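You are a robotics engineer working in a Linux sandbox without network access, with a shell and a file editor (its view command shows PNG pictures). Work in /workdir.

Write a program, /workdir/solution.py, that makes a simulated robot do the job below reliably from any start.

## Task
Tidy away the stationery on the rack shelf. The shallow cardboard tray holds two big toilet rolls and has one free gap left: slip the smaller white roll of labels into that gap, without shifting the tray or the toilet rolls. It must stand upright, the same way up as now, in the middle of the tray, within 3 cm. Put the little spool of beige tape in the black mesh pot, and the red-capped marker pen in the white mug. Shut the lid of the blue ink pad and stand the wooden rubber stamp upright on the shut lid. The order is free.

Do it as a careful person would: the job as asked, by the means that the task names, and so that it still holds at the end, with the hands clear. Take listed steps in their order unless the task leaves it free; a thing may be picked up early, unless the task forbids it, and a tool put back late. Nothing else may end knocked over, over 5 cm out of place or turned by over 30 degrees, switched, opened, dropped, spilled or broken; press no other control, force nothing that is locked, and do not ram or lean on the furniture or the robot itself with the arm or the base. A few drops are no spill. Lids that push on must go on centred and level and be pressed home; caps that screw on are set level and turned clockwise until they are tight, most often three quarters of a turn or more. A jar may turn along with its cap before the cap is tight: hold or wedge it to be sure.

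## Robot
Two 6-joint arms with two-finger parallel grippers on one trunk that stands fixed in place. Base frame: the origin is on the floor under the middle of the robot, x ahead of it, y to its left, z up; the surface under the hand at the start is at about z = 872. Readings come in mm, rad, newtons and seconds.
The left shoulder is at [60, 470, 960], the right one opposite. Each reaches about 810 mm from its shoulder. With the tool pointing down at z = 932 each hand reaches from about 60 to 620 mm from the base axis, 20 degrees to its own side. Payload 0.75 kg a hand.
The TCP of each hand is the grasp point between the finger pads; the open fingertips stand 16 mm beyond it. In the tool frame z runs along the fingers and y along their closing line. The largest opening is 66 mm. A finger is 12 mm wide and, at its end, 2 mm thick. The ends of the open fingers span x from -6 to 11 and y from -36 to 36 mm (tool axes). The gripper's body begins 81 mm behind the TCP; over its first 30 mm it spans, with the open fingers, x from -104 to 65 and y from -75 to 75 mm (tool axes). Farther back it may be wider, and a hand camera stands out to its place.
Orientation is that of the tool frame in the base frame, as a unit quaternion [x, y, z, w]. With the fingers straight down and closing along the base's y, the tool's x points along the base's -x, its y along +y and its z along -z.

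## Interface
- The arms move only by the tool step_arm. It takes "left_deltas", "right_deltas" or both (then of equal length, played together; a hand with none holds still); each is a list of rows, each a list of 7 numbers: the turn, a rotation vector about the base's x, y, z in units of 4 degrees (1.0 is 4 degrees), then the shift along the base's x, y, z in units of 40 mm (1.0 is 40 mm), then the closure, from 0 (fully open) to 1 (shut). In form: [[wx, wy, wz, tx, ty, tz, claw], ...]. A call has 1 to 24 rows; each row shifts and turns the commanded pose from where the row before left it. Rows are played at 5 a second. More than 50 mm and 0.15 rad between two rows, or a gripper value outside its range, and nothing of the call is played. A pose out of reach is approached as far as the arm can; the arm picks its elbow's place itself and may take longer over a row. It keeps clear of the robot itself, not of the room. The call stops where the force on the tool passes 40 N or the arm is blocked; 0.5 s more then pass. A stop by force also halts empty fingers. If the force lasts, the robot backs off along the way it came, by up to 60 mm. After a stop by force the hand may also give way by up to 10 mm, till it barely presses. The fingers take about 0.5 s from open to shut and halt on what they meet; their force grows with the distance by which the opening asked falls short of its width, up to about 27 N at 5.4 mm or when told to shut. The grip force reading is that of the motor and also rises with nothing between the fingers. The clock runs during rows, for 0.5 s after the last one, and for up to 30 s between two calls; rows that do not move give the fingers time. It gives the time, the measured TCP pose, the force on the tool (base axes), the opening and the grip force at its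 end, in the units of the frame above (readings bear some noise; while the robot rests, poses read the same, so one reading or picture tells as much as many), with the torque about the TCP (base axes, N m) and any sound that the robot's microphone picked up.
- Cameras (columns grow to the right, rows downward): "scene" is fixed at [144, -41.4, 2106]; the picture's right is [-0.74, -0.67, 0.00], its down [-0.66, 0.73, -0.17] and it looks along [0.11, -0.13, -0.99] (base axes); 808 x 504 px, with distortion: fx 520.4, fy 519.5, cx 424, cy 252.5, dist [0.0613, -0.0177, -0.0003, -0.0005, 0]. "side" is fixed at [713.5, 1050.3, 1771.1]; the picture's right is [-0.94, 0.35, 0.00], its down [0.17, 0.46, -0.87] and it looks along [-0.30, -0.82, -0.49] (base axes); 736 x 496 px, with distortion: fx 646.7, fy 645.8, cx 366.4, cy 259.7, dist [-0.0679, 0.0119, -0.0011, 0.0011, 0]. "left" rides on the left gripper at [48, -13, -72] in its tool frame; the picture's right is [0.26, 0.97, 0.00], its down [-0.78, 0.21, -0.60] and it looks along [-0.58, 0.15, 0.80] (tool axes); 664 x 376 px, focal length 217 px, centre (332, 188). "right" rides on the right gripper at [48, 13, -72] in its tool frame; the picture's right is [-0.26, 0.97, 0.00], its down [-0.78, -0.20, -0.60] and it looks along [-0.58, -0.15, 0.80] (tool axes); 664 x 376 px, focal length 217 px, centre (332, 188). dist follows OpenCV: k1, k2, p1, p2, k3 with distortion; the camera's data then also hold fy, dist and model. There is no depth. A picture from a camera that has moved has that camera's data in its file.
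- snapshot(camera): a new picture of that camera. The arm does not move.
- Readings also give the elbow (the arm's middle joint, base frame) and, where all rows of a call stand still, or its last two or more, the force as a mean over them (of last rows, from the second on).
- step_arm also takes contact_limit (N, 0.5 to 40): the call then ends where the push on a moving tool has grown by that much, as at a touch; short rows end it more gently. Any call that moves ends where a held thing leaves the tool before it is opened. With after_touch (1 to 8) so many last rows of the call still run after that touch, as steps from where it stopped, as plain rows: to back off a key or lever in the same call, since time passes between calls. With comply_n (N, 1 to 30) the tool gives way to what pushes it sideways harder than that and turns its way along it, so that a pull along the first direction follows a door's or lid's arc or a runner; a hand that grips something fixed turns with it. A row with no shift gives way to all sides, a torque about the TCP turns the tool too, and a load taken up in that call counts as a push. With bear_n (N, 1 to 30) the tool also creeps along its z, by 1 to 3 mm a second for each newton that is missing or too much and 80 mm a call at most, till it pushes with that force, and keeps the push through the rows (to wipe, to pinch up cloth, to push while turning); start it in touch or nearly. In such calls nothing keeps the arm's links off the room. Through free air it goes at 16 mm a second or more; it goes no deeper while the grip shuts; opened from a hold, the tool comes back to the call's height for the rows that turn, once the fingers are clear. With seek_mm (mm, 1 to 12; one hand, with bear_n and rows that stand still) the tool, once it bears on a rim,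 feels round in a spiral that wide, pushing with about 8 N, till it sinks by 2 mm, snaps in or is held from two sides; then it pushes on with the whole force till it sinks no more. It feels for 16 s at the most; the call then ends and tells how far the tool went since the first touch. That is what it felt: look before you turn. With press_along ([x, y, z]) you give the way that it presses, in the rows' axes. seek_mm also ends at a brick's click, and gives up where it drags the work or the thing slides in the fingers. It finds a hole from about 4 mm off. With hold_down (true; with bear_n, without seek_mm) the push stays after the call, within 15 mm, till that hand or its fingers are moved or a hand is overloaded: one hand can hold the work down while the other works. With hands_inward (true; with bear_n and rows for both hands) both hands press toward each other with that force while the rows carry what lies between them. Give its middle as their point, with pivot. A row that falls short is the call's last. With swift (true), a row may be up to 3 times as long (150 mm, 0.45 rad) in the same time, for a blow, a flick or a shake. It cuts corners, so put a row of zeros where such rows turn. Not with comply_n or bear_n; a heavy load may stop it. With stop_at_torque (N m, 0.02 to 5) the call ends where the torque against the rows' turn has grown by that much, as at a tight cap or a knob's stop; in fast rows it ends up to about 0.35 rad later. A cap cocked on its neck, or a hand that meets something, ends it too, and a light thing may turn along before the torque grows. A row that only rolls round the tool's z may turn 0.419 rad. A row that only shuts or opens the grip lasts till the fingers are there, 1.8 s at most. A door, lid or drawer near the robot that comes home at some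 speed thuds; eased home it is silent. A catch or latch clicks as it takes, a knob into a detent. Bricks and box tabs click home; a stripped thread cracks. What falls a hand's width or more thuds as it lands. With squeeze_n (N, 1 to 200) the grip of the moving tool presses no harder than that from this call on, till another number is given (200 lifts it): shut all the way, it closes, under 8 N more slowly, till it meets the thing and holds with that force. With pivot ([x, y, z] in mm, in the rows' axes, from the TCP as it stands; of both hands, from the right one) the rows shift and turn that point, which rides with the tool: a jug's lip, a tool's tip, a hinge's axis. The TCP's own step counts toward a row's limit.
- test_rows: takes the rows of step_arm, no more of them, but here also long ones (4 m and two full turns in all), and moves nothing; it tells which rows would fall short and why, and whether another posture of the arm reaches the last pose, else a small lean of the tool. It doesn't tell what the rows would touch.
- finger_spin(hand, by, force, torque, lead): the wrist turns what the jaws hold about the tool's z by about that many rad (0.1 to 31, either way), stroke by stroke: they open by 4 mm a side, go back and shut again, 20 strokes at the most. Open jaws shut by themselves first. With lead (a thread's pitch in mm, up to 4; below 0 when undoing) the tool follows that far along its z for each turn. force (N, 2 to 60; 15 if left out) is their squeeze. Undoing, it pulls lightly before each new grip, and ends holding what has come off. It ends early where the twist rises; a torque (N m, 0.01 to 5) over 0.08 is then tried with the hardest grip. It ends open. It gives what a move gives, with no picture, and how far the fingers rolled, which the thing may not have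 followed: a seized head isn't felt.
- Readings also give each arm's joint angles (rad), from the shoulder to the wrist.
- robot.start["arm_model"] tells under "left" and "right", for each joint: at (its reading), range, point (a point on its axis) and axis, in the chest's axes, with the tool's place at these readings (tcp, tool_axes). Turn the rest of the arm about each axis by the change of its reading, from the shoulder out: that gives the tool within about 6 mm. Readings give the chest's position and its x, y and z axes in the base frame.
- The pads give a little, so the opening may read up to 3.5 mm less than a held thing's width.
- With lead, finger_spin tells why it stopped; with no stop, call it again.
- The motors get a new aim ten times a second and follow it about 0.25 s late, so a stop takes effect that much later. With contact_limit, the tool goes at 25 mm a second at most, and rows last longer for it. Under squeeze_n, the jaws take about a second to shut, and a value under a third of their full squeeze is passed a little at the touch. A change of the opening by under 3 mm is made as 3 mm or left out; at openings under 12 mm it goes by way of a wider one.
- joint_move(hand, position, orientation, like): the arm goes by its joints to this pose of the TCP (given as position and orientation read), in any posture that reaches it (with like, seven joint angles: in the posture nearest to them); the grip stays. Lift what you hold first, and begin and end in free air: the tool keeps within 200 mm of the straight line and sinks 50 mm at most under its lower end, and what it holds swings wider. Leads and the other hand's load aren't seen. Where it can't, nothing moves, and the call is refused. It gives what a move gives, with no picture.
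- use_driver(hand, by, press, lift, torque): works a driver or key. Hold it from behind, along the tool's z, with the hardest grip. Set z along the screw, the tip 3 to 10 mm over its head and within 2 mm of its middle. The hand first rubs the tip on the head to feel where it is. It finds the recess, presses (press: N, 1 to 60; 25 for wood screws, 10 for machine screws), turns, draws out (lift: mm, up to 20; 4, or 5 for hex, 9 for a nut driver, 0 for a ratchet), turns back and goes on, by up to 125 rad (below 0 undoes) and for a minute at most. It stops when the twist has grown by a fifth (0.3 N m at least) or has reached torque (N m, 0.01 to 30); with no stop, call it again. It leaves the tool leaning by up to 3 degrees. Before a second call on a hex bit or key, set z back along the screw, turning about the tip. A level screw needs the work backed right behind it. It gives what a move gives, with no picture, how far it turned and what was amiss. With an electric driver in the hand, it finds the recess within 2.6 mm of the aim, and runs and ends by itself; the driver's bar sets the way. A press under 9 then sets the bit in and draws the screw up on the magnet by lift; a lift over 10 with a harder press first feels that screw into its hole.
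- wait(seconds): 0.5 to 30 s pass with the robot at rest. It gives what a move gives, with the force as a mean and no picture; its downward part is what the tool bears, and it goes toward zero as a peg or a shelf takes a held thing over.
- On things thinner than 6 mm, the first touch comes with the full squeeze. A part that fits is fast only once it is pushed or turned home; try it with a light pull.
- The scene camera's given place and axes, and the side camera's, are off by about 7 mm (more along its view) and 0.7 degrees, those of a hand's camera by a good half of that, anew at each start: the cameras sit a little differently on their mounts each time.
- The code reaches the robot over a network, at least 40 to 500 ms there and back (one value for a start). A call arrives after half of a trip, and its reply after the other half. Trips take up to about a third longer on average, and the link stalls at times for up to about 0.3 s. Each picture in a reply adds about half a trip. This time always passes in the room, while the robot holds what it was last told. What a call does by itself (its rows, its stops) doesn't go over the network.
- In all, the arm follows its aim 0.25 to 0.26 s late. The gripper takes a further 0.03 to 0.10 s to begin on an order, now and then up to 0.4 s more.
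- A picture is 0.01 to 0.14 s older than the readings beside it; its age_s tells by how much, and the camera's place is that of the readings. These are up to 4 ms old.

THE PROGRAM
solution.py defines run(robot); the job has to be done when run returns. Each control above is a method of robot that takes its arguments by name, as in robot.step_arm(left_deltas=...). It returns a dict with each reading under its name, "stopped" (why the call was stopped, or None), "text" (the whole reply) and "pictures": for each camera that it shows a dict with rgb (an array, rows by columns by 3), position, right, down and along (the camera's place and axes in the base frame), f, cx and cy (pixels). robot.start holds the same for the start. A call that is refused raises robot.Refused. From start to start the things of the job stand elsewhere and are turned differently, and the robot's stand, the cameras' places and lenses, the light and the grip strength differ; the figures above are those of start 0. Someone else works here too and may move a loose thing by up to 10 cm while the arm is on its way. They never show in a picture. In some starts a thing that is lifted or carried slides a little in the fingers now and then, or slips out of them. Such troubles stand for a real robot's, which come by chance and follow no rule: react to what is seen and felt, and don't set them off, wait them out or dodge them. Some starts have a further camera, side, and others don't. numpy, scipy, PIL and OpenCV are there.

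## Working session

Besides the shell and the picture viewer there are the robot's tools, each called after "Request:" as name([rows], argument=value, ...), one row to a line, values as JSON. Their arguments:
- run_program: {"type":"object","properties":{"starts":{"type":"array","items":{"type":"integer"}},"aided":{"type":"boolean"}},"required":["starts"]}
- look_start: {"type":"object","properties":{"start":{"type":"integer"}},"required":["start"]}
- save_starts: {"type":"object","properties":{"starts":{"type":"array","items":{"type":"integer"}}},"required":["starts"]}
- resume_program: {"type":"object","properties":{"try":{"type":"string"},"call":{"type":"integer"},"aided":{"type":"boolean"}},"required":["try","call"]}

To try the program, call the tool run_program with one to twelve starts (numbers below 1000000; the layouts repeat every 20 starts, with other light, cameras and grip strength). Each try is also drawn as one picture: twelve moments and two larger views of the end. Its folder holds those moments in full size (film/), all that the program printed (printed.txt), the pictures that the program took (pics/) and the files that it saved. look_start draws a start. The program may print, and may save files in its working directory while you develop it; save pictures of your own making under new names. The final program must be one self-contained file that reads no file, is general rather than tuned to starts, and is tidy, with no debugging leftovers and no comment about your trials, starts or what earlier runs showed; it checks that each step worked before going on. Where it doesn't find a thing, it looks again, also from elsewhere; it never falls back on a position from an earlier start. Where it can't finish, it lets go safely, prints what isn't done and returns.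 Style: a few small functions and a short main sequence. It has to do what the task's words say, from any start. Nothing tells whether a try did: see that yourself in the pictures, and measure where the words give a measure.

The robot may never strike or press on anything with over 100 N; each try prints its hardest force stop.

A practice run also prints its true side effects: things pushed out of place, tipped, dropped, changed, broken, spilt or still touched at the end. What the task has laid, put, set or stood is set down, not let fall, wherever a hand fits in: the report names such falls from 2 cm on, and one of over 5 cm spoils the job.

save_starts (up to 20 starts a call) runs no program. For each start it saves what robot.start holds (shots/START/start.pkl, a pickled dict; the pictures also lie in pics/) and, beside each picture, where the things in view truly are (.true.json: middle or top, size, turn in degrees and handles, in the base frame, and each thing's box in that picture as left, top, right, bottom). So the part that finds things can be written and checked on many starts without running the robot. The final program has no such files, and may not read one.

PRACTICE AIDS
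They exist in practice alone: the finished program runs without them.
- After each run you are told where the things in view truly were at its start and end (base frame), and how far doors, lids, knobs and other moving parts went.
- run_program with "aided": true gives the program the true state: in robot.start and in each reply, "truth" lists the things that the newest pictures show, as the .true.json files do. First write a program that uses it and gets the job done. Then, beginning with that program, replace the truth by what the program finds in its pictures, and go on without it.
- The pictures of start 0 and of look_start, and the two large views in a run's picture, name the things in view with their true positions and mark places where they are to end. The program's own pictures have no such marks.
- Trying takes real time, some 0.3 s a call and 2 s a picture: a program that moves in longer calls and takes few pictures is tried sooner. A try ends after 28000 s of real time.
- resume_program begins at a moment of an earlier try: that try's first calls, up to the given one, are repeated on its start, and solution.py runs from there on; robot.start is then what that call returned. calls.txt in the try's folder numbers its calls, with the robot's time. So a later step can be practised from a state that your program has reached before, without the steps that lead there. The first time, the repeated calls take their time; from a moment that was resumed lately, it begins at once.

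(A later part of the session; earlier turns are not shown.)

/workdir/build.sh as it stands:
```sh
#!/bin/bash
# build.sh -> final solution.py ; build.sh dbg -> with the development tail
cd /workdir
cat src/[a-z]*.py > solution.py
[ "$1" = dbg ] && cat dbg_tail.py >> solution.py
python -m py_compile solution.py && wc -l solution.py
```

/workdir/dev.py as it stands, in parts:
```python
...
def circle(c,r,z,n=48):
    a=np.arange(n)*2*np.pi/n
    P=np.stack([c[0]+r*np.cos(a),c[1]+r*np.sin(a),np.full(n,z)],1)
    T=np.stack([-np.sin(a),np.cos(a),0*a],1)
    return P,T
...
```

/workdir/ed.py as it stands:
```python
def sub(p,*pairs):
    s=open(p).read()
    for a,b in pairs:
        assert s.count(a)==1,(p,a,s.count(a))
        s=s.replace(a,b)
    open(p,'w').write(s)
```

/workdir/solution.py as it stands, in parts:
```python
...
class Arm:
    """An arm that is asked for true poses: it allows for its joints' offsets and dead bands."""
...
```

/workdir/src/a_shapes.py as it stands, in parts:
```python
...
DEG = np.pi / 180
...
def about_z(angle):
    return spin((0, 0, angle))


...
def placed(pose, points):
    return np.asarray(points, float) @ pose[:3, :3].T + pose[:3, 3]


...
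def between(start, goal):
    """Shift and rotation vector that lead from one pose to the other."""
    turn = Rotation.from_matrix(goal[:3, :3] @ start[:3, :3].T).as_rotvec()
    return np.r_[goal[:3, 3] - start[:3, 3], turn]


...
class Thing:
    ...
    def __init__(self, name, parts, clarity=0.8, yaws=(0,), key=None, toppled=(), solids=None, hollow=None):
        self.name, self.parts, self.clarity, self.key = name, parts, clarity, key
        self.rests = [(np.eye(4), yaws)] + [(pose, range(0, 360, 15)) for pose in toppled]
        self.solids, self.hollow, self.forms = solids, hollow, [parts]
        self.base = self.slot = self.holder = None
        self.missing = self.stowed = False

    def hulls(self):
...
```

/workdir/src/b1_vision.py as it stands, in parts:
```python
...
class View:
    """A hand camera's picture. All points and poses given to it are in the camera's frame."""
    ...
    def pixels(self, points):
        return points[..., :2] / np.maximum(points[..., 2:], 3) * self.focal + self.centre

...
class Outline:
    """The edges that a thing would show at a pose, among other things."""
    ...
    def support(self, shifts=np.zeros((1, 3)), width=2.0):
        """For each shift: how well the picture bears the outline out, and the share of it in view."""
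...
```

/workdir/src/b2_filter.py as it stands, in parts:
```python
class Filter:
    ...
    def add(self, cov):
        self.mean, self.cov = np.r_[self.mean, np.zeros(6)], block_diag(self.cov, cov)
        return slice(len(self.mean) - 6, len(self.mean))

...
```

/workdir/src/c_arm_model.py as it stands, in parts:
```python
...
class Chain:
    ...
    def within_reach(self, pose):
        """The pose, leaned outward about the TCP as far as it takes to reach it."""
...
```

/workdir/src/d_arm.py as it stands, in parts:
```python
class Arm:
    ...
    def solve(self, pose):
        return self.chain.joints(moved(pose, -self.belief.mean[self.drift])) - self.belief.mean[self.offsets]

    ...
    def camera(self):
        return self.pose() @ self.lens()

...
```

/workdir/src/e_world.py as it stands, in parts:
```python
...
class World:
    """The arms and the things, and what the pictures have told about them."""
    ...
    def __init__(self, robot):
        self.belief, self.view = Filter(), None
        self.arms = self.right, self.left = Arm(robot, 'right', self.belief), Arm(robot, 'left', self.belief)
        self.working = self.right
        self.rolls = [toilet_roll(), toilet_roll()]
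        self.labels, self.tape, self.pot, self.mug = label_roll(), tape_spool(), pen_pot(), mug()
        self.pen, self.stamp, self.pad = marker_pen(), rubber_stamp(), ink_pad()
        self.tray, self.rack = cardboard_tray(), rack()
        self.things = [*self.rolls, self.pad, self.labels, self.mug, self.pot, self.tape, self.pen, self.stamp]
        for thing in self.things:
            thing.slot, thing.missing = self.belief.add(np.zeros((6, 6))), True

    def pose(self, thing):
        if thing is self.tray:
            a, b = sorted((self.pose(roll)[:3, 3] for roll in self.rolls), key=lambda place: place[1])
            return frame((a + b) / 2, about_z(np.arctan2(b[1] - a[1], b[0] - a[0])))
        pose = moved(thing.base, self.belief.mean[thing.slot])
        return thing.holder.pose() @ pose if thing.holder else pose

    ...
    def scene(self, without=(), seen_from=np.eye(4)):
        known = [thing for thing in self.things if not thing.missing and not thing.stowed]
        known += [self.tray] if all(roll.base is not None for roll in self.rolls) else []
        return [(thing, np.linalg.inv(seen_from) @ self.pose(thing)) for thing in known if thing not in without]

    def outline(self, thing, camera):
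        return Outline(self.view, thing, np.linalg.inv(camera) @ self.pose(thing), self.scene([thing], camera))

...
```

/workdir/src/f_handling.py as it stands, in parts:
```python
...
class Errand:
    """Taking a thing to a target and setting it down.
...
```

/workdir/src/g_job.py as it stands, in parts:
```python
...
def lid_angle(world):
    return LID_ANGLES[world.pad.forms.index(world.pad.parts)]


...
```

```bash
cd /workdir && python - <<'EOF'
from ed import sub
sub('src/e_world.py',("if not thing.missing and not thing.stowed]","if not thing.missing]"))
sub('src/a_shapes.py',("        self.missing = self.stowed = False\n","        self.missing, self.stowed = True, False\n"))
sub('src/e_world.py',("            thing.slot, thing.missing = self.belief.add(np.zeros((6, 6))), True\n","            thing.slot = self.belief.add(np.zeros((6, 6)))\n"))
EOF
cat > dbg_tail.py <<'EOF'


# ======================= development only =======================
import pickle as _pk, time as _tm, builtins as _bi
np.set_printoptions(precision=1, suppress=True, linewidth=220)
_LOG, _FOCUS, _SUM = [], [], []
_F = open('dbg.txt', 'w')
def _p(*a): _bi.print(*a, file=_F, flush=True)
def print(*a):
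    _p('>>>', *a); _SUM.append(f'[{_RB.n}] ' + ' '.join(map(str, a)).replace('setback: ', '').replace('the force on the tool passed its limit ', '')[:70])
_NAMES = {'label roll': 'label roll', 'tape spool': 'tape roll on its spool', 'mesh pot': 'pen pot', 'mug': 'mug', 'marker pen': 'marker pen', 'stamp': 'rubber stamp', 'ink pad': 'ink pad', 'toilet roll': 'toilet roll'}
class _Rob:
    def __init__(s, r): s.r = r; s.start = r.start; s.Refused = r.Refused; s.n = 0; s.truth = None; s.t = 0
    def step_arm(s, **k):
        s.n += 1; r = s.r.step_arm(**k); s.t = r['time']; s.last = r
        _LOG.append(('step', k, r))
        extra = [l for l in r['text'].split('\n') if not l.startswith(('time', 'left_', 'right_', 'chest', 'left joints', 'right joints', 'truth', 'stops so far'))]
        if extra: _p(f'   [{s.n}] t={s.t}', ' | '.join(extra)[:260])
        return r
    def snapshot(s, camera):
        s.n += 1; r = s.r.snapshot(camera=camera); s.truth = r.get('truth'); s.pic = r['pictures'][camera]
        _LOG.append(('snap', camera, r)); return r
def _overlay(w, arm, shown):
    im = np.ascontiguousarray(arm.robot.pic['rgb'][:, :, ::-1]); v = w.view
    for t, p in w.scene((), arm.camera()):
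        o = Outline(v, t, p, w.scene([t], arm.camera()))
        if len(o.points):
            for u in v.pixels(o.points):
                if abs(u).max() < 3000: cv2.circle(im, tuple(np.round(u).astype(int)), 0, (0, 255, 0) if t in shown else (0, 0, 255), -1)
    cv2.putText(im, str(arm.robot.n), (4, 370), 0, .7, (0, 255, 255), 2)
    cv2.imwrite(f'ov_{arm.robot.n:03d}.jpg', im, [cv2.IMWRITE_JPEG_QUALITY, 92])
_look = World.look
def look(w, arm):
    t0 = _tm.time(); shown, absent = _look(w, arm); rb = arm.robot; out = []
    for t in shown + absent:
        sup, sh = w.outline(t, arm.camera()).support()
        out.append(f"{'' if t in shown else '!'}{t.name[:4]} {sup[0]:.2f}/{sh[0]:.1f}".replace('0.', '.') + (f'@{lid_angle(w)}' if t is w.pad else ''))
    _p(f'[{rb.n}] {arm.side[0]}{arm.calibrations} {arm.pose()[:3,3].round()} w{arm.opening:.0f} {_tm.time()-t0:.0f}s:', ' '.join(out))
    out = []
    for t in _FOCUS if rb.truth else ():
        c = [x for x in rb.truth if x['name'] == _NAMES[t.name]]
        if c and t.base is not None:
            P = w.pose(t); mid = placed(P, {'marker pen': (43.8, 0, 9), 'stamp': (0, 0, 39), 'tape spool': (0, 0, 21), 'label roll': (0, 0, 26), 'mesh pot': (0, 0, 49), 'mug': (0, 0, 47), 'ink pad': (0, 0, 7), 'toilet roll': (0, 0, 53)}[t.name])
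            c = min(c, key=lambda x: np.linalg.norm(x['centre'] - mid)); ce = np.array(c['centre'])
            if t.name == 'mug': ce = ce - about_z(c['yaw'] * DEG)[:, 0] * 19
            out.append(f"{t.name[:4]} {ce.round()} tilt {c.get('tilt')}/{np.degrees(np.arccos(min(P[2,2],1))):.0f} err {mid-ce}")
    if out: _p('        T', ' | '.join(out))
    _overlay(w, arm, shown); return shown, absent
World.look = look
_choose = Errand.choose
def choose(s):
    _FOCUS[:] = [s.thing, s.target]; t0 = _tm.time(); arm, g = _choose(s); P = s.world.pose(s.thing) @ g
    _p(f'== {s.thing.name}: {arm.side} tool z {(P[:3,2]*100).round()} q {np.degrees(arm.solve(P)).round()} ({_tm.time()-t0:.0f}s)'); return arm, g
Errand.choose = choose
_min = minimise
def minimise(c, b):
    f, x = _min(c, b); _p(f'      plan {f:.1f}', x.round(2).tolist()); return f, x
_grip = Arm.grip
def grip(s, o):
    _grip(s, o); _p(f"   [{s.robot.n}] grip {o} -> {s.opening}")
Arm.grip = grip
_settle = Arm.settle
def settle(s, g, *a):
    n = s.robot.n; _settle(s, g, *a); _p(f"   [{s.robot.n}] settle x{s.robot.n-n} err {between(s.chain.within_reach(g), s.pose())[:3]} F{np.round(s.robot.last[s.side+'_wrist_force'])}")
Arm.settle = settle
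_area = View.area
def area(s, c, col):
    a = _area(s, c, col); _p(f'      area {a:.0f}'); return a
View.area = area
_run = run
def run(robot):
    global _RB
    _RB = _Rob(robot); t0 = _tm.time()
    try: _run(_RB)
    finally:
        _bi.print('; '.join(_SUM)[-700:], '| real', round(_tm.time() - t0))
        _pk.dump((robot.start, _LOG), open('log.pkl', 'wb'))
EOF
./build.sh dbg
```

```text
1216 solution.py
```

Request:
run_program(starts=[0,1,2,3], aided=true)

```text
start 0: the program ran to its end; ended at 418 s after 249 calls; force stops 0; side effects: none; picture: runs/009_start0/film.png
truly, at the start (base frame, mm): label roll middle [287.0, -283.0, 898.0], turned -60.0 degrees; delivery tray top [448.0, -250.0, 876.0], turned -90.0 degrees; tape roll on its spool middle [309.0, -152.0, 893.0], turned 136.0 degrees; pen pot middle [549.0, -18.0, 921.0], turned -17.0 degrees; marker pen middle [361.0, -442.0, 881.0], turned -179.0 degrees; mug middle [416.0, -587.0, 919.0], turned -111.0 degrees; ink pad lid middle [334.0, 104.0, 916.0], turned to 100.2 degrees (shut 0.0, open 180.0); rubber stamp middle [279.0, -6.0, 911.0], turned 152.0 degrees; ink pad middle [383.0, 101.0, 879.0], turned 87.0 degrees; toilet roll middle [448.0, -340.0, 925.0], turned -90.0 degrees; toilet roll middle [448.0, -160.0, 925.0], turned -90.0 degrees; cardboard tray middle [448.0, -250.0, 887.0], turned -90.0 degrees; family pad pack middle [597.0, 285.0, 924.0], turned -93.0 degrees; day pad pack middle [638.0, -250.0, 914.0], turned -87.0 degrees
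truly, at the end (base frame, mm): label roll middle [435.0, -248.0, 902.0], turned -59.0 degrees; delivery tray top [448.0, -250.0, 876.0], turned -90.0 degrees; tape roll on its spool middle [549.0, -9.0, 897.0], turned 105.0 degrees; pen pot middle [547.0, -18.0, 921.0], turned -16.0 degrees; marker pen middle [410.0, -582.0, 946.0], turned 40.0 degrees; mug middle [416.0, -587.0, 919.0], turned -111.0 degrees; ink pad lid middle [386.0, 100.0, 887.0], turned to -0.0 degrees (shut 0.0, open 180.0); rubber stamp middle [385.0, 100.0, 928.0], turned 88.0 degrees; ink pad middle [386.0, 100.0, 879.0], turned 87.0 degrees; toilet roll middle [448.0, -340.0, 925.0], turned -90.0 degrees; cardboard tray middle [448.0, -250.0, 887.0], turned -90.0 degrees; family pad pack middle [597.0, 285.0, 924.0], turned -93.0 degrees; toilet roll middle [448.0, -160.0, 925.0], turned -90.0 degrees
truly, parts that move: ink pad lid turns from 0 (shut) to 180 (open) degrees: 100.2 at the start, -0 to 100.2 on the way, -0 at the end; bench scale tare button slides from 0 (shut) to 2 (open) mm: -0 at the start, -0 to -0 on the way, -0 at the end; scanner power switch turns from -10 (shut) to 10 (open) degrees: -10 at the start, -10 to -10 on the way, -10 at the end
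[116] the lid is not shut; [117] the lid is not shut; [118] the lid is not shut; [119] the lid is not shut; [121] the lid is not shut; [179] the lid is not shut; [207] the stamp has slid in the fingers; [212] the stamp has slid in the fingers; [217] the stamp has slid in the fingers; [241] the lid is not shut; [243] the lid is not shut; [244] the lid is not shut; [249] not done: the stamp is not on the lid | real 313

start 1: the program ran to its end; ended at 354 s after 208 calls; force stops 0; side effects: none; picture: runs/009_start1/film.png
truly, at the start (base frame, mm): label roll middle [266.0, -322.0, 898.0], turned -175.0 degrees; delivery tray top [470.0, -282.0, 876.0], turned -90.0 degrees; tape roll on its spool middle [341.0, -112.0, 893.0], turned 55.0 degrees; pen pot middle [537.0, -21.0, 921.0], turned -53.0 degrees; marker pen middle [387.0, -517.0, 881.0], turned -22.0 degrees; mug middle [569.0, -531.0, 919.0], turned -52.0 degrees; ink pad lid middle [346.0, 79.0, 916.0], turned to 100.2 degrees (shut 0.0, open 180.0); rubber stamp middle [426.0, -100.0, 911.0], turned 9.0 degrees; ink pad middle [367.0, 123.0, 879.0], turned 154.0 degrees; toilet roll middle [470.0, -192.0, 925.0], turned -90.0 degrees; toilet roll middle [470.0, -372.0, 925.0], turned -90.0 degrees; cardboard tray middle [470.0, -282.0, 887.0], turned -90.0 degrees; family pad pack middle [619.0, 253.0, 924.0], turned -93.0 degrees
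truly, at the end (base frame, mm): label roll middle [450.0, -284.0, 902.0], turned -158.0 degrees; tape roll on its spool middle [542.0, -25.0, 896.0], turned 46.0 degrees; pen pot middle [535.0, -26.0, 921.0], turned -53.0 degrees; marker pen middle [541.0, -522.0, 946.0], turned 50.0 degrees; mug middle [569.0, -531.0, 919.0], turned -52.0 degrees; ink pad lid middle [366.0, 123.0, 887.0], turned to -0.0 degrees (shut 0.0, open 180.0); rubber stamp middle [367.0, 120.0, 928.0], turned -26.0 degrees; ink pad middle [366.0, 123.0, 879.0], turned 154.0 degrees; toilet roll middle [470.0, -372.0, 925.0], turned -90.0 degrees; cardboard tray middle [470.0, -282.0, 887.0], turned -90.0 degrees; toilet roll middle [470.0, -192.0, 925.0], turned -90.0 degrees
truly, parts that move: ink pad lid turns from 0 (shut) to 180 (open) degrees: 100.2 at the start, -0 to 100.2 on the way, -0 at the end; bench scale tare button slides from 0 (shut) to 2 (open) mm: -0 at the start, -0 to -0 on the way, -0 at the end; scanner power switch turns from -10 (shut) to 10 (open) degrees: -10 at the start, -10 to -10 on the way, -10 at the end
[208] all done | real 260

start 2: the program ran to its end; ended at 3851 s after 1240 calls; force stops 8, the hardest at 47 N; side effects: pen pot tipped; pen pot was pushed out of place; mug was pushed out of place; pen pot was dropped, not set down; picture: runs/009_start2/film.png
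truly, at the start (base frame, mm): label roll middle [288.0, -322.0, 898.0], turned 85.0 degrees; delivery tray top [470.0, -296.0, 876.0], turned -90.0 degrees; tape roll on its spool middle [268.0, -213.0, 893.0], turned 137.0 degrees; pen pot middle [552.0, -27.0, 921.0], turned -157.0 degrees; marker pen middle [274.0, -516.0, 881.0], turned 87.0 degrees; mug middle [458.0, -516.0, 919.0], turned 174.0 degrees; ink pad lid middle [364.0, 80.0, 916.0], turned to 100.2 degrees (shut 0.0, open 180.0); rubber stamp middle [379.0, -5.0, 911.0], turned 173.0 degrees; ink pad middle [388.0, 122.0, 879.0], turned 150.0 degrees; toilet roll middle [470.0, -206.0, 925.0], turned -90.0 degrees; toilet roll middle [470.0, -386.0, 925.0], turned -90.0 degrees; cardboard tray middle [470.0, -296.0, 887.0], turned -90.0 degrees
truly, at the end (base frame, mm): label roll middle [444.0, -275.0, 902.0], turned 121.0 degrees; tape roll on its spool middle [656.0, 140.0, 893.0], turned -123.0 degrees; pen pot middle [474.0, 83.0, 912.0], turned -24.0 degrees; marker pen middle [492.0, -508.0, 946.0], turned 65.0 degrees; mug middle [485.0, -508.0, 919.0], turned -142.0 degrees; ink pad lid middle [386.0, 124.0, 887.0], turned to -0.0 degrees (shut 0.0, open 180.0); rubber stamp middle [387.0, 121.0, 928.0], turned -30.0 degrees; ink pad middle [386.0, 124.0, 879.0], turned 149.0 degrees; toilet roll middle [477.0, -355.0, 925.0], turned -82.0 degrees; cardboard tray middle [469.0, -278.0, 887.0], turned -89.0 degrees; toilet roll middle [467.0, -188.0, 925.0], turned -89.0 degrees
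truly, parts that move: ink pad lid turns from 0 (shut) to 180 (open) degrees: 100.2 at the start, -0 to 104.6 on the way, -0 at the end; bench scale tare button slides from 0 (shut) to 2 (open) mm: -0 at the start, -0 to -0 on the way, -0 at the end; scanner power switch turns from -10 (shut) to 10 (open) degrees: -10 at the start, -10 to -10 on the way, -10 at the end
01] not found: label roll; [836] not found: label roll; [873] not found: mesh pot; [910] not found: mesh pot; [947] not found: mesh pot; [984] not found: mesh pot; [1021] not found: mesh pot; [1056] the mug has moved; [1068] the mug has moved; [1080] the mug has moved; [1092] the mug has moved; [1102] stopped in row 1 (right hand): at 47 N (the readings are from after th; [1134] the mug has moved; [1146] the mug has moved; [1159] the mug has moved; [1171] the mug has moved; [1181] the marker pen has to be taken again; [1197] the marker pen has slipped out of the fingers; [1197] the marker pen has to be taken again; [1240] not done: the label roll is not in the gap; the tape is not in the pot | real 3612

start 3: the program ran to its end; ended at 383 s after 211 calls; force stops 0; side effects: none; picture: runs/009_start3/film.png
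truly, at the start (base frame, mm): label roll middle [284.0, -342.0, 898.0], turned 8.0 degrees; delivery tray top [470.0, -306.0, 876.0], turned -90.0 degrees; tape roll on its spool middle [270.0, -183.0, 893.0], turned -169.0 degrees; pen pot middle [546.0, -46.0, 921.0], turned 151.0 degrees; marker pen middle [293.0, -632.0, 881.0], turned 53.0 degrees; mug middle [556.0, -637.0, 919.0], turned -67.0 degrees; ink pad lid middle [423.0, 112.0, 916.0], turned to 100.2 degrees (shut 0.0, open 180.0); rubber stamp middle [271.0, -89.0, 911.0], turned -6.0 degrees; ink pad middle [376.0, 124.0, 879.0], turned -105.0 degrees; toilet roll middle [470.0, -396.0, 925.0], turned -90.0 degrees; toilet roll middle [470.0, -216.0, 925.0], turned -90.0 degrees; cardboard tray middle [470.0, -306.0, 887.0], turned -90.0 degrees; day pad pack middle [660.0, -307.0, 914.0], turned -87.0 degrees
truly, at the end (base frame, mm): label roll middle [452.0, -306.0, 902.0], turned 132.0 degrees; delivery tray top [470.0, -306.0, 876.0], turned -90.0 degrees; tape roll on its spool middle [554.0, -47.0, 896.0], turned 170.0 degrees; pen pot middle [546.0, -46.0, 921.0], turned 151.0 degrees; marker pen middle [559.0, -614.0, 946.0], turned -94.0 degrees; mug middle [556.0, -637.0, 919.0], turned -67.0 degrees; ink pad lid middle [376.0, 124.0, 887.0], turned to -0.0 degrees (shut 0.0, open 180.0); rubber stamp middle [378.0, 124.0, 928.0], turned 74.0 degrees; ink pad middle [376.0, 124.0, 879.0], turned -105.0 degrees; toilet roll middle [470.0, -396.0, 925.0], turned -90.0 degrees; cardboard tray middle [470.0, -306.0, 887.0], turned -90.0 degrees; toilet roll middle [470.0, -216.0, 925.0], turned -90.0 degrees
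truly, parts that move: ink pad lid turns from 0 (shut) to 180 (open) degrees: 100.2 at the start, -0 to 100.2 on the way, -0 at the end; bench scale tare button slides from 0 (shut) to 2 (open) mm: -0 at the start, -0 to -0 on the way, -0 at the end; green flask flip lid turns from 0 (shut) to 125 (open) degrees: 0.6 at the start, 0.6 to 0.6 on the way, 0.6 at the end; scanner power switch turns from -10 (shut) to 10 (open) degrees: -10 at the start, -10 to -10 on the way, -10 at the end
[22] the label roll has moved; [94] the tape spool has slipped out of the fingers; [94] the tape spool has to be taken again; [211] all done | real 277
```

```bash
cd /workdir && cut -c1-190 runs/009_start2/dbg.txt | sed -n 1,95p
```

```text
[2] r1 [ 439. -287. 1123.] w66 13s: toil .79/.9 toil .83/.9 mug .57/.9
[4] r2 [ 282. -281. 1121.] w66 5s: toil .83/.5 toil .72/1.0 labe .84/1.0 tape .91/1.0 mark .79/1.0
[6] r3 [ 280.  -67. 1115.] w66 5s: toil .53/.4 labe .83/1.0 mug .51/.5 tape .92/1.0 mark .80/.3 mesh .66/1.0 stam .88/1.0
[8] r3 [ 421.  -92. 1115.] w66 2s: toil .81/.5 toil .84/.9 mesh .70/1.0 stam .85/.5
[10] r3 [ 300. -522. 1119.] w66 1s: toil .63/.5 labe .69/1.0 mug .52/1.0 tape .88/1.0 mark .81/1.0
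[12] r3 [ 492. -538. 1113.] w66 0s: toil .74/.6 mug .66/1.0
[15] l1 [ 309.  132. 1120.] w66 4s: stam .80/.6 ink  .87/.9@100 !mesh .36/.4 !tape .28/.2
[18] r3 [ 308. -310. 1079.] w66 1s: toil .80/.5 toil .72/1.0 labe .82/1.0 mug .51/.8 mesh .53/.9 tape .89/1.0
[19] r3 [ 308. -310. 1079.] w66 1s: toil .80/.5 toil .73/1.0 labe .82/1.0 mug .51/.8 mesh .52/.9 tape .89/1.0
      plan 32.8 [0.81]
      plan 32.5 [-1.31]
== label roll: right tool z [  -0.    0. -100.] q [ 38.  -9. 127.  -2.  64. -14.] (1s)
[22] r3 [ 279. -301.  991.] w66 1s: toil .63/.3 toil .56/.8 labe .81/1.0 mesh .49/.6 tape .85/.4 stam .84/.7
        T labe [ 288. -322.  898.] tilt 0/0 err [5.1 1.  0.1] | toil [ 470. -386.  925.] tilt 0/0 err [ 5.5  1.6 -0.2]
   [23] grip 38 -> 38.1
[25] r3 [ 280. -303.  951.] w38 1s: labe .62/.7 mesh .72/.4
        T labe [ 281. -385.  898.] tilt 0/0 err [ 5.   0.8 -0. ] | toil [ 470. -386.  925.] tilt 0/0 err [ 5.5  1.5 -0.2]
>>> setback: the label roll has moved
   [27] grip 66.0 -> 66.0
[29] r3 [ 304. -378. 1041.] w66 1s: toil .75/.9 toil .50/.5 labe .78/1.0 tape .89/1.0 mark .74/1.0
        T labe [ 281. -385.  898.] tilt 0/0 err [5.1 1.1 0. ] | toil [ 470. -386.  925.] tilt 0/0 err [ 5.6  1.6 -0.2]
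[30] r3 [ 304. -378. 1041.] w66 1s: toil .75/.9 toil .50/.5 labe .78/1.0 tape .88/1.0 mark .74/1.0
        T labe [ 281. -385.  898.] tilt 0/0 err [5.1 1.1 0. ] | toil [ 470. -386.  925.] tilt 0/0 err [ 5.6  1.6 -0.2]
      plan 32.7 [0.81]
      plan 32.7 [0.81]
== label roll: right tool z [   0.   -0. -100.] q [  19.  -20.  137.   -2.   65. -132.] (1s)
[33] r3 [ 267. -400.  990.] w66 1s: labe .73/1.0
        T labe [ 281. -385.  898.] tilt 0/0 err [5.4 1.  0. ] | toil [ 470. -386.  925.] tilt 0/0 err [ 5.9  1.6 -0.2]
   [34] grip 38 -> 38.1
[36] r3 [ 270. -400.  954.] w38 0s: labe .67/.9 stam .75/.5
        T labe [ 281. -385.  898.] tilt 0/0 err [5.5 1.2 0. ] | toil [ 470. -386.  925.] tilt 0/0 err [ 6.   1.7 -0.2]
   [37] settle x1 err [ 0.6  1.  -0.2] F[ 1. -0.  8.]
   [41] settle x3 err [ 1.  -0.3  2.7] F[-3. -3. 32.]
[42] r3 [ 270. -400.  931.] w37 1s: labe .53/.8
        T labe [ 281. -384.  898.] tilt 0/0 err [5.6 0.1 0. ] | toil [ 470. -386.  925.] tilt 0/0 err [ 6.1  1.7 -0.2]
   [43] grip 0 -> 23.8
[45] r3 [ 265. -400.  937.] w23 1s: labe .53/.6 stam .66/.4
        T labe [ 273. -385.  903.] tilt 2/1 err [5.  0.5 0.8] | toil [ 470. -386.  925.] tilt 0/0 err [ 6.1  1.7 -0.2]
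   [46] t=83.9 stopped in row 4 (right hand): the held thing left the tool; the commanded pose is now the measured one
>>> setback: the label roll has slipped out of the fingers
>>> setback: the label roll has to be taken again
   [48] grip 66.0 -> 65.6
[50] r3 [ 212. -422. 1115.] w66 1s: toil .72/.9 toil .50/.4 mug .59/.7 tape .85/.5 mark .81/1.0 labe .71/1.0
        T labe [ 271. -400.  898.] tilt 0/0 err [5.2 1.3 0. ] | toil [ 470. -386.  925.] tilt 0/0 err [ 6.   1.8 -0.2]
[52] r3 [ 294. -392. 1077.] w66 1s: toil .77/1.0 toil .50/.4 labe .77/1.0 tape .89/1.0 mark .77/1.0
        T labe [ 271. -400.  898.] tilt 0/0 err [5.2 1.2 0. ] | toil [ 470. -386.  925.] tilt 0/0 err [ 6.   1.8 -0.2]
[53] r3 [ 294. -392. 1078.] w66 1s: toil .76/1.0 toil .51/.4 labe .77/1.0 tape .89/1.0 mark .77/1.0
        T labe [ 271. -400.  898.] tilt 0/0 err [5.2 1.3 0. ] | toil [ 470. -386.  925.] tilt 0/0 err [ 6.   1.8 -0.2]
      plan 32.3 [-1.31]
      plan 32.6 [1.75]
== label roll: right tool z [  -0.    0. -100.] q [ 15. -16. 133.  -2.  65. 123.] (2s)
[56] r3 [ 294. -413.  988.] w66 1s: labe .73/1.0 mark .70/1.0
        T labe [ 271. -400.  898.] tilt 0/0 err [5.5 1.4 0. ] | toil [ 470. -386.  925.] tilt 0/0 err [ 6.2  1.9 -0.2]
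   [57] grip 38 -> 37.7
[59] r3 [ 295. -412.  955.] w38 1s: labe .71/.9 mark .69/.7
        T labe [ 271. -400.  898.] tilt 0/0 err [5.6 1.4 0. ] | toil [ 470. -386.  925.] tilt 0/0 err [ 6.3  1.9 -0.2]
   [60] settle x1 err [-0.1  0.2 -0.4] F[0. 1. 7.]
   [62] settle x1 err [ 0.5 -0.2 -0.2] F[1. 0. 8.]
[63] r3 [ 296. -411.  928.] w37 1s: labe .63/.8 mark .65/.7
        T labe [ 270. -401.  898.] tilt 0/0 err [6.6 2.2 0.1] | toil [ 470. -386.  925.] tilt 0/0 err [ 6.3  1.8 -0.2]
   [64] grip 0 -> 24.1
[66] r3 [ 295. -412.  941.] w24 0s: labe .61/.6
        T labe [ 270. -404.  911.] tilt 1/1 err [6.4 2.4 0.6] | toil [ 470. -386.  925.] tilt 0/0 err [ 6.3  1.8 -0.2]
[69] r3 [ 425. -438. 1075.] w24 1s: labe .55/.6 toil .83/.8 mark .68/.7
        T labe [ 406. -457. 1045.] tilt 0/1 err [6.1 2.3 0. ] | toil [ 470. -386.  925.] tilt 0/0 err [ 6.3  1.7 -0.2]
      plan 32.2 [-1.32]
   [72] settle x2 err [-0.2 -0.2  0.2] F[10.  4. -3.]
[73] r3 [ 444. -301. 1045.] w24 1s: labe .50/.6 toil .68/.3 tape .88/1.0
        T labe [ 417. -297. 1015.] tilt 1/1 err [7.1 2.5 0.5] | toil [ 470. -386.  925.] tilt 0/0 err [ 6.3  1.8 -0.2]
   [74] settle x1 err [-0.8  0.4  1.5] F[2. 1. 6.]
[75] r3 [ 454. -300. 1009.] w24 0s: labe .53/.6 toil .60/.3 tape .82/1.0
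        T labe [ 428. -296.  978.] tilt 1/0 err [7.2 2.2 1. ] | toil [ 470. -386.  925.] tilt 0/0 err [ 6.3  1.8 -0.2]
   [76] settle x1 err [-0.3  1.2 -0.2] F[2. 1. 6.]
[77] r3 [ 465. -299.  972.] w24 1s: labe .58/.5 mug .31/.3 tape .74/.4
        T labe [ 439. -296.  941.] tilt 1/0 err [6.7 2.7 0.7] | toil [ 470. -386.  925.] tilt 0/0 err [ 6.4  1.8 -0.2]
   [78] settle x1 err [0.3 0.7 0.1] F[2. 2. 6.]
[79] r3 [ 474. -300.  945.] w24 1s: labe .50/.3
        T labe [ 448. -296.  914.] tilt 1/1 err [6.8 2.1 0.4] | toil [ 470. -386.  925.] tilt 0/0 err [ 6.4  1.8 -0.2]
   [80] settle x1 err [-0.8  0.3  0.2] F[-16.  -7.  -2.]
   [81] grip 38 -> 38.1
   [84] grip 66.0 -> 66.0
[86] r3 [ 478. -300. 1049.] w66 1s: toil .74/.7 toil .77/.5 labe .71/1.0 mug .55/.3
        T labe [ 446. -295.  902.] tilt 0/3 err [7.2 1.2 0.8] | toil [ 470. -386.  925.] tilt 0/0 err [ 6.8  1.5 -0.2]
[88] r3 [ 294. -209. 1081.] w66 1s: toil .61/1.0 ink  .76/.3@100 labe .75/.7 mesh .44/.5 tape .92/1.0 mark .77/1.0
        T labe [ 446. -295.  902.] tilt 0/1 err [6.5 1.5 0.8] | toil [ 470. -386.  925.] tilt 0/0 err [ 7.   1.3 -0.2]
      plan 67.3 [0.23, 0.27, -0.23, 11.76, -3.77, 2.97]
      plan 57.8 [-0.51, 0.29, 0.03, -3.15, 3.26, 3.82]
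      plan 70.1 [-2.11, -0.23, -0.24, 3.08, -8.66, 5.65]
== tape spool: right tool z [ 22.  26. -94.] q [ 51.  -9. 131.  -2.  41.  -1.] (20s)
[91] r3 [ 275. -210.  986.] w66 1s: toil .52/.3 ink  .80/.3@100 labe .52/.6 mesh .61/1.0 tape .86/1.0 stam .84/1.0
        T tape [ 268. -213.  893.] tilt 0/0 err [ 6.6  1.5 -0.1] | mesh [552. -27. 921.] tilt 0/0 err [ 7.5  2.1 -0.1]
   [92] grip 26 -> 25.8
[94] r3 [ 275. -209.  948.] w26 1s: mesh .56/.6 tape .87/1.0
        T tape [ 268. -213.  893.] tilt 0/0 err [ 6.7  1.5 -0.1] | mesh [552. -27. 921.] tilt 0/0 err [ 7.7  2.2 -0.1]
   [95] settle x1 err [-0.4  0.2 -0.1] F[0. 0. 8.]
```

```bash
cd /workdir && cut -c1-170 runs/009_start2/dbg.txt | sed -n 96,165p
```

```text
   [97] settle x1 err [ 0.4  0.2 -0. ] F[1. 0. 8.]
[98] r3 [ 275. -210.  923.] w26 0s: mesh .63/.6 tape .81/.8
        T tape [ 268. -213.  893.] tilt 0/0 err [ 6.7  1.5 -0.1] | mesh [552. -27. 921.] tilt 0/0 err [ 7.9  2.3 -0.1]
   [99] grip 0 -> 24.1
   [100] grip 26 -> 25.8
>>> setback: the fingers missed the tape spool
   [103] grip 66.0 -> 66.0
[105] r3 [ 289. -197. 1041.] w66 1s: toil .77/.5 toil .69/.4 labe .65/.8 mesh .49/1.0 tape .92/1.0 stam .87/1.0
        T tape [ 267. -212.  893.] tilt 0/0 err [ 7.5  0.6 -0.1] | mesh [552. -27. 921.] tilt 0/0 err [ 7.8  2.4 -0.1]
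      plan 65.7 [0.76, 0.18, -0.39, -2.17, 0.46, 4.13]
      plan 71.0 [-0.39, 0.22, -0.14, -2.21, 9.73, 2.17]
      plan 64.0 [-1.86, -0.02, -0.2, 13.84, 1.92, 2.19]
== tape spool: right tool z [  9.  15. -98.] q [ 50.  -3. 122.  -0.  53. -12.] (17s)
[108] r3 [ 275. -209.  983.] w66 1s: ink  .86/.7@100 labe .62/.8 mesh .63/1.0 tape .86/1.0 stam .85/1.0
        T tape [ 267. -212.  893.] tilt 0/0 err [ 7.5  0.6 -0.1] | mesh [552. -27. 921.] tilt 0/0 err [ 8.   2.5 -0.2]
   [109] grip 26 -> 25.8
[111] r3 [ 278. -207.  949.] w26 1s: labe .61/.5 tape .84/.9 stam .82/.8
        T tape [ 267. -212.  893.] tilt 0/0 err [ 7.5  0.6 -0.1] | mesh [552. -27. 921.] tilt 0/0 err [ 8.   2.5 -0.2]
   [112] settle x1 err [ 0.2 -0.7 -1. ] F[1. 0. 7.]
   [115] settle x2 err [ 0.1  0.1 -0.3] F[ 8. 11.  0.]
[116] r3 [ 276. -208.  922.] w26 1s: tape .79/.7 stam .83/.8
        T tape [ 267. -213.  893.] tilt 3/0 err [ 7.6  1.6 -0.1] | mesh [552. -27. 921.] tilt 0/0 err [ 8.   2.6 -0.2]
   [117] grip 0 -> 5.4
[119] r3 [ 276. -209.  935.] w5 1s: tape .78/.6 labe .50/.6
        T tape [ 267. -213.  905.] tilt 3/1 err [7.5 0.4 0.1] | mesh [552. -27. 921.] tilt 0/0 err [ 8.   2.5 -0.2]
[122] r3 [ 500.   43. 1072.] w5 1s: tape .61/.6 mesh .62/.9
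        T tape [ 498.   56. 1049.] tilt 40/40 err [ 7.6  2.6 -2. ] | mesh [552. -27. 921.] tilt 0/0 err [ 7.9  2.5 -0.2]
      plan 69.6 [-0.73, 0.31, -0.21, 4.74, 2.05, 6.95]
   [124] settle x1 err [ 0.8 -0.2  1.1] F[-0. -0. -7.]
[125] r3 [ 560.  -35. 1047.] w5 1s: tape .63/.6 mesh .64/.5
        T tape [ 557.  -27. 1020.] tilt 32/31 err [ 7.9  2.4 -0.2] | mesh [552. -27. 921.] tilt 0/0 err [ 7.8  2.4 -0.1]
   [127] settle x2 err [-1.3  0.2 -1.1] F[-6. -7. -1.]
[128] r3 [ 559.  -35. 1007.] w5 1s: tape .78/.6 mesh .66/.6
        T tape [554. -28. 980.] tilt 27/28 err [ 7.8  2.3 -0.6] | mesh [552. -27. 921.] tilt 0/0 err [ 7.7  2.3 -0.1]
   [129] settle x1 err [-0.2 -0.4  1.6] F[-14. -12.  -2.]
[130] r3 [559. -36. 975.] w5 1s: tape .61/.6 mesh .54/.5
        T tape [553. -30. 946.] tilt 24/24 err [8.1 2.4 0.6] | mesh [552. -27. 921.] tilt 0/0 err [ 7.7  2.3 -0.1]
   [133] settle x3 err [ 2.5 -1.1  7.7] F[ -9. -10.  11.]
[134] r3 [562. -37. 953.] w5 1s: !tape .42/.6
        T tape [555. -32. 924.] tilt 22/22 err [8.2 2.5 0. ] | mesh [549. -40. 926.] tilt 9/0 err [10.7 15.3 -5.1]
   [135] t=232.6 stopped in row 6 (right hand): the force on the tool passed its limit at 40 N (the readings are from after the stop); the commanded pose is now the measu
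>>> setback: stopped in row 6 (right hand): the force on the tool passed its limit at 40 N (the readings are from after the stop); the commanded pose is now the measured 
[138] r3 [ 498.   46. 1073.] w6 1s: tape .63/.6 mesh .64/.9
        T tape [ 494.   54. 1050.] tilt 39/40 err [ 9.1  8.6 -2. ] | mesh [551. -36. 921.] tilt 0/0 err [ 8.5 11.1 -0.1]
      plan 72.2 [-0.06, 0.27, -0.26, -4.77, 11.33, 4.79]
   [142] settle x3 err [-0.7  1.9  0. ] F[19. 18.  5.]
[143] r3 [ 542.  -17. 1045.] w6 1s: tape .68/.7 mesh .49/.4
        T tape [ 542.  -20. 1016.] tilt 25/26 err [ 7.8  8.6 -0.5] | mesh [551. -36. 921.] tilt 0/0 err [ 8.4 10.9 -0.1]
   [145] settle x2 err [ 1.1 -0.4 -0.3] F[-21. -21.  -6.]
[146] r3 [ 546.  -22. 1007.] w6 1s: tape .72/.7 mesh .55/.6
        T tape [543. -26. 977.] tilt 21/21 err [9.1 8.3 0.2] | mesh [550. -34. 921.] tilt 0/0 err [ 9.1  8.7 -0.1]
   [148] settle x2 err [ 0.1 -1.2  0.3] F[-17. -16.  -0.]
[149] r3 [545. -26. 973.] w6 1s: tape .49/.6 mesh .49/.5
        T tape [540. -28. 943.] tilt 22/23 err [11.   6.6 -0.2] | mesh [548. -34. 921.] tilt 0/0 err [11.   8.7 -0.1]
   [152] settle x3 err [ 1.2  0.1 12.1] F[ 6.  3. 23.]
[153] r3 [545. -23. 957.] w6 1s: tape .48/.7
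        T tape [539. -25. 926.] tilt 19/21 err [11.5  6.2  0.3] | mesh [536. -33. 925.] tilt 8/0 err [23.   7.7 -4.1]
   [155] t=260.7 stopped in row 3 (right hand): the force on the tool passed its limit at 40 N (the readings are from after the stop); the commanded pose is now the measu
>>> setback: stopped in row 3 (right hand): the force on the tool passed its limit at 40 N (the readings are from after the stop); the commanded pose is now the measured 
[158] r3 [ 496.   41. 1088.] w6 1s: tape .62/.7 mesh .68/1.0
        T tape [ 491.   53. 1063.] tilt 35/35 err [ 8.5  4.9 -1.3] | mesh [536. -32. 921.] tilt 0/0 err [7.3 5.7 0. ]
      plan 69.1 [-0.5, 0.32, 0.03, -3.87, 3.69, 11.29]
   [162] settle x3 err [-0.6 -1.1  1. ] F[-5. -4.  0.]
[163] r3 [ 544.  -37. 1052.] w6 1s: tape .66/.7 mesh .68/.5
        T tape [ 536.  -31. 1024.] tilt 24/24 err [ 6.9  4.8 -0.9] | mesh [536. -32. 921.] tilt 0/0 err [7.  4.6 0. ]
   [166] settle x3 err [-1.1  0.2 -2.2] F[-14. -10.  -4.]
[167] r3 [ 543.  -38. 1012.] w6 1s: tape .79/.7 mesh .64/.6
        T tape [532. -33. 983.] tilt 20/20 err [ 7.6  4.1 -0.9] | mesh [536. -32. 921.] tilt 0/0 err [6.9 4.1 0. ]
   [169] settle x2 err [-0.6  0.  -1. ] F[-24. -21.  -7.]
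[170] r3 [543. -38. 979.] w6 1s: tape .68/.7 mesh .58/.5
```

```bash
cd /workdir && awk '/== tape/{f=1} f' runs/009_start3/dbg.txt | cut -c1-150 | sed -n 1,62p; echo ......; awk '/area/{f=1} f' runs/009_start0/dbg.txt | grep -v "^        T" | cut -c1-150 | sed -n 1,50p
```

```text
== tape spool: right tool z [ 32.  38. -87.] q [ 53. -10. 134.  -3.  28.   3.] (14s)
[68] r3 [ 272. -181.  984.] w66 1s: ink  .78/.6@100 labe .68/.6 mesh .53/1.0 tape .85/.8 stam .59/.7
        T tape [ 270. -183.  893.] tilt 0/0 err [4.3 0.6 0.1] | mesh [546. -46. 921.] tilt 0/0 err [ 2.2  4.6 -0.1]
   [69] grip 26 -> 26.1
[71] r3 [ 273. -181.  951.] w26 1s: labe .65/.4 mesh .45/.4 tape .84/1.0 stam .49/.4
        T tape [ 270. -183.  893.] tilt 0/0 err [4.4 0.7 0.1] | mesh [546. -46. 921.] tilt 0/0 err [ 2.3  4.7 -0.1]
   [73] settle x2 err [-0.5 -0.6 -1.1] F[-5. -7. -5.]
   [75] settle x1 err [-0.2 -0.5  0.3] F[1. 1. 8.]
[76] r3 [ 274. -183.  924.] w26 1s: mesh .55/.5 tape .72/.8
        T tape [ 270. -183.  893.] tilt 0/0 err [4.4 0.7 0.1] | mesh [546. -46. 921.] tilt 0/0 err [ 2.4  4.7 -0.1]
   [77] grip 0 -> 5.7
[79] r3 [ 273. -184.  937.] w6 1s: tape .70/.6 labe .48/.5 stam .50/.3
        T tape [ 269. -184.  906.] tilt 0/1 err [4.4 1.2 0.5] | mesh [546. -46. 921.] tilt 0/0 err [ 2.4  4.7 -0.1]
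[82] r3 [ 530.   30. 1038.] w6 1s: tape .59/.7 mesh .53/.9
        T tape [ 527.   43. 1008.] tilt 29/28 err [ 2.2  3.4 -0.4] | mesh [546. -46. 921.] tilt 0/0 err [ 2.5  4.8 -0.1]
      plan 36.3 [-0.22, -0.02, 0.02, 1.89, 1.84, 31.4]
   [85] settle x1 err [-1.6 -0.8 -0.6] F[4. 3. 7.]
[86] r3 [ 549.  -39. 1075.] w6 0s: tape .60/.7
        T tape [ 550.  -39. 1042.] tilt 7/6 err [ 3.8  3.7 -1.3] | mesh [546. -46. 921.] tilt 0/0 err [ 2.5  4.8 -0.1]
   [89] settle x3 err [ 0.2  0.3 -2. ] F[16. 13.  2.]
[90] r3 [ 550.  -37. 1038.] w6 1s: tape .71/.7 mesh .62/.3
        T tape [ 549.  -40. 1005.] tilt 3/1 err [ 2.5  4.7 -1.5] | mesh [546. -46. 921.] tilt 0/0 err [ 2.5  4.8 -0.1]
   [92] settle x2 err [ 0.8 -0.6 -0.6] F[-26. -21. -10.]
[93] r3 [ 552.  -39. 1005.] w6 1s: tape .70/.7 mesh .53/.5
        T tape [549. -44. 971.] tilt 1/2 err [ 3.4  5.7 -0.9] | mesh [546. -46. 921.] tilt 0/0 err [ 2.4  4.7 -0.1]
   [94] t=171.8 stopped in row 4 (right hand): the held thing left the tool; the commanded pose is now the measured one
>>> setback: the tape spool has slipped out of the fingers
>>> setback: the tape spool has to be taken again
   [97] grip 66.0 -> 65.7
[99] r3 [ 505.  -79. 1047.] w66 8s: mesh .52/1.0 !ink  .42/.5@100
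        T tape [554. -47. 896.] tilt 28/2 err [-3.7  6.6 45.2] | mesh [546. -46. 921.] tilt 0/0 err [ 2.3  4.6 -0.1]
      area 1180
[102] l2 [ 393.  112. 1072.] w66 1s: ink  .86/1.0@100 mesh .53/1.0 stam .81/.9
        T tape [554. -47. 896.] tilt 28/2 err [-3.6  6.6 45.2] | mesh [546. -46. 921.] tilt 0/0 err [ 2.6  3.9 -0. ]
      plan 4.6 [-3.09, 0.01, -2.84]
[105] l3 [453. 108. 989.] w66 1s: ink  .77/.6@100
        T tape [554. -47. 896.] tilt 28/2 err [-3.7  6.6 45.2] | mesh [546. -46. 921.] tilt 0/0 err [ 3.   3.4 -0. ]
   [106] grip 0 -> 0.0
   [107] settle x1 err [-0.1  0.4 -0.9] F[-9.  9. -2.]
   [108] t=207.3 heard: thud
   [111] grip 66.0 -> 65.7
[113] l3 [ 360.  127. 1076.] w66 0s: ink  .72/1.0@0
        T tape [554. -47. 896.] tilt 28/2 err [-3.7  6.6 45.2] | mesh [546. -46. 921.] tilt 0/0 err [ 3.   3.4 -0. ]
[114] l3 [ 360.  127. 1076.] w66 1s: ink  .72/1.0@0
        T tape [554. -47. 896.] tilt 28/2 err [-3.7  6.6 45.2] | mesh [546. -46. 921.] tilt 0/0 err [ 3.   3.4 -0. ]
[117] r3 [ 285.  -69. 1038.] w66 1s: toil .55/.6 ink  .80/1.0@0 stam .78/1.0
        T tape [554. -47. 896.] tilt 28/2 err [-3.7  6.6 45.1] | mesh [546. -46. 921.] tilt 0/0 err [ 3.3  3.3 -0. ]
[119] r3 [ 285.  -70. 1042.] w66 1s: toil .53/.6 ink  .80/1.0@0 stam .77/1.0
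        T tape [554. -47. 896.] tilt 28/2 err [-3.7  6.6 45.1] | mesh [546. -46. 921.] tilt 0/0 err [ 3.4  3.3 -0. ]
      plan 5397.3 [1.18]
      plan 3830.1 [1.85]
      plan 1.3 [3.14]
== stamp: left tool z [  9. -19. -98.] q [-70.  48.  39.   1.  81.  -5.] (2s)
[123] l3 [278. -94. 998.] w66 1s: toil .45/.7 toil .46/.5 labe .48/.6 mug .38/.7 mesh .58/.5 stam .80/.9
        T stam [271. -89. 911.] tilt 0/0 err [ 4.   0.2 -0.2] | ink  [376. 124. 879.] tilt 0/0 err [2.7 1.  0.3]
   [124] grip 56 -> 55.8
[126] l3 [278. -93. 961.] w56 1s: toil .42/.7 toil .39/.4 mug .38/.7 mesh .68/.3 stam .80/1.0 !labe .39/.6
        T stam [271. -89. 911.] tilt 0/0 err [ 4.1  0.2 -0.2] | ink  [376. 124. 879.] tilt 0/0 err [2.8 0.9 0.3]
   [127] settle x1 err [ 0.   0.5 -1.4] F[-7. 20. -3.]
   [131] settle x3 err [ 0.6  0.7 -0.8] F[-8. 24. -5.]
[132] l3 [278. -93. 935.] w56 1s: toil .40/.4 mug .42/.6 stam .80/1.0 !toil .27/.6
        T stam [271. -89. 911.] tilt 0/0 err [ 4.1  0.2 -0.2] | ink  [376. 124. 879.] tilt 0/0 err [2.8 0.9 0.3]
......
      area 1394
[100] l2 [ 373.  126. 1039.] w66 1s: ink  .87/1.0@100 mesh .41/1.0 stam .68/1.0
      plan 4.4 [-0.33, 0.02, 2.83]
[103] l3 [305. 115. 988.] w66 1s: ink  .77/.6@100 stam .59/.5
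   [104] grip 0 -> 0.0
   [106] settle x2 err [ 0.6 -0.6 -0.1] F[ 2. -2.  7.]
   [107] t=197.3 heard: thud
   [111] grip 66.0 -> 65.9
[114] l3 [ 399.  102. 1044.] w66 1s: ink  .73/1.0@0 mesh .33/.4
[116] l3 [ 403.  104. 1039.] w66 1s: ink  .76/1.0@8 mesh .38/.4
>>> setback: the lid is not shut
[117] l3 [ 403.  104. 1039.] w66 1s: ink  .77/1.0@8 mesh .38/.4
>>> setback: the lid is not shut
[118] l3 [ 403.  104. 1039.] w66 1s: ink  .78/1.0@8 mesh .39/.4
>>> setback: the lid is not shut
[119] l3 [ 403.  104. 1039.] w66 1s: ink  .78/1.0@8 mesh .39/.4
>>> setback: the lid is not shut
[121] l3 [ 402.  104. 1045.] w66 1s: ink  .77/1.0@8 mesh .38/.4
>>> setback: the lid is not shut
[124] r3 [ 337. -438. 1076.] w66 1s: toil .66/.4 mug .71/.5 mark .74/1.0
      plan 7.1 [1.93, 0.03, 0.02, -6.09, 15.56, 2.06]
== marker pen: right tool z [ 34.   1. -94.] q [ 11. -18. 146. -12.  32.  11.] (3s)
[127] r3 [ 325. -438.  952.] w66 1s: mark .67/1.0
   [128] grip 36 -> 35.9
[130] r3 [ 328. -439.  922.] w36 0s: mark .63/1.0
   [131] settle x1 err [-0.   0.9 -1.1] F[ 1. -0.  8.]
   [133] settle x1 err [ 0.9 -0.4 -0.8] F[-0. -2. 10.]
[134] r3 [ 328. -439.  891.] w36 0s: mark .57/1.0
   [135] grip 0 -> 19.2
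[137] r3 [ 329. -439.  905.] w19 0s: mark .50/.6
[140] r3 [ 350. -590. 1073.] w19 1s: mug .58/.9 !mark .40/.6
      plan 6.8 [-2.56, -0.05, 0.05, -12.32, -10.87, 2.06]
   [142] settle x1 err [ 0.1 -1.2 -0.1] F[ 1. -0.  6.]
[143] r3 [ 402. -581. 1094.] w19 1s: mark .52/.6 toil .64/.7 toil .69/.8 ink  .71/.7@0 mug .69/.4 mesh .54/.7 stam .65/1.0
   [144] settle x1 err [0.3 0.2 0.4] F[-0. -2.  6.]
[145] r3 [ 404. -576. 1058.] w19 1s: mark .53/.5 toil .65/.8 toil .60/.7 ink  .65/.5@0 mug .67/.4 mesh .51/.7 stam .64/1.0
   [147] settle x2 err [-0.7 -0.  -1.2] F[  8. -11.  -0.]
[148] r3 [ 403. -576. 1022.] w19 1s: mark .56/.4 toil .62/.8 toil .53/.7 ink  .60/.5@0 mesh .44/.6 stam .65/.8
   [149] settle x1 err [ 0.1 -0.  -0.3] F[-0. -3.  5.]
[150] r3 [ 403. -576.  995.] w19 1s: mark .58/.4 toil .51/.8 toil .48/.7 ink  .64/.5@0 mug .62/.3 mesh .40/.4 stam .66/.5
   [151] settle x1 err [0.3 0.7 1.1] F[-2. -1.  5.]
   [152] grip 31 -> 31.1
   [155] grip 66.0 -> 65.9
[157] r3 [ 432. -579. 1043.] w66 1s: mug .50/1.0
      area 460
[159] r3 [ 454. -244. 1048.] w66 1s: toil .75/.8 toil .79/.5 labe .70/1.0 mug .67/.5 mesh .41/.4
[161] r3 [ 506.  -54. 1039.] w66 5s: mesh .51/1.0
      area 1370
[164] l3 [ 402.  107. 1042.] w66 1s: ink  .75/1.0@8 mesh .37/.4
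      plan 0.2 [-2.67, 0.0, 2.16]
```

```bash
cd /workdir && python - <<'EOF'
import cv2,numpy as np,pickle
st,L=pickle.load(open('runs/009_start2/log.pkl','rb'))
for n in (92,93,97,99,100,101,109,115,117,118):
    r=L[n-1][2]; print(n,r['time'],r['right_grip_width'],r['right_finger_force'],r['right_wrist_force'],r['right_position'])
def crop(n,x,y,w=220,h=150,k=3): return cv2.resize(L[n-1][2]['pictures'][L[n-1][1]]['rgb'][y:y+h,x:x+w,::-1],None,fx=k,fy=k,interpolation=cv2.INTER_CUBIC)
ims=[crop(98,210,50),crop(119,210,50),crop(42,190,90),crop(45,190,90),crop(63,190,90),crop(66,190,90)]
im=np.vstack([np.hstack(ims[i:i+2]) for i in (0,2,4)])
cv2.imwrite('my/m.png',(255*(im/255.)**.7).astype(np.uint8))
EOF
```

```text
92 165.4 25.8 0.1 [-1.4, -0.6, 3.1] [272.3, -218.2, 978.9]
93 166.6 25.8 0.1 [1.3, 0.2, 7.6] [272.3, -216.9, 942.4]
97 170.2 25.8 0.0 [0.9, 0.5, 7.9] [272.6, -217.8, 917.3]
99 171.6 24.1 28.8 [2.9, 2.5, 8.3] [272.6, -217.5, 916.9]
100 173.0 25.8 0.2 [-0.3, -0.5, 5.4] [272.0, -216.8, 916.9]
101 174.8 25.8 0.1 [1.7, 3.0, -10.5] [271.8, -218.3, 1007.3]
109 198.3 25.8 0.1 [2.3, 3.7, 6.3] [271.3, -216.6, 976.0]
115 204.0 25.8 0.3 [8.3, 11.4, 0.3] [272.4, -216.0, 917.5]
117 205.5 5.4 28.8 [8.8, 10.1, 2.5] [272.2, -216.3, 918.6]
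118 207.0 5.4 29.1 [1.7, 1.2, -9.9] [272.3, -217.4, 930.6]
```

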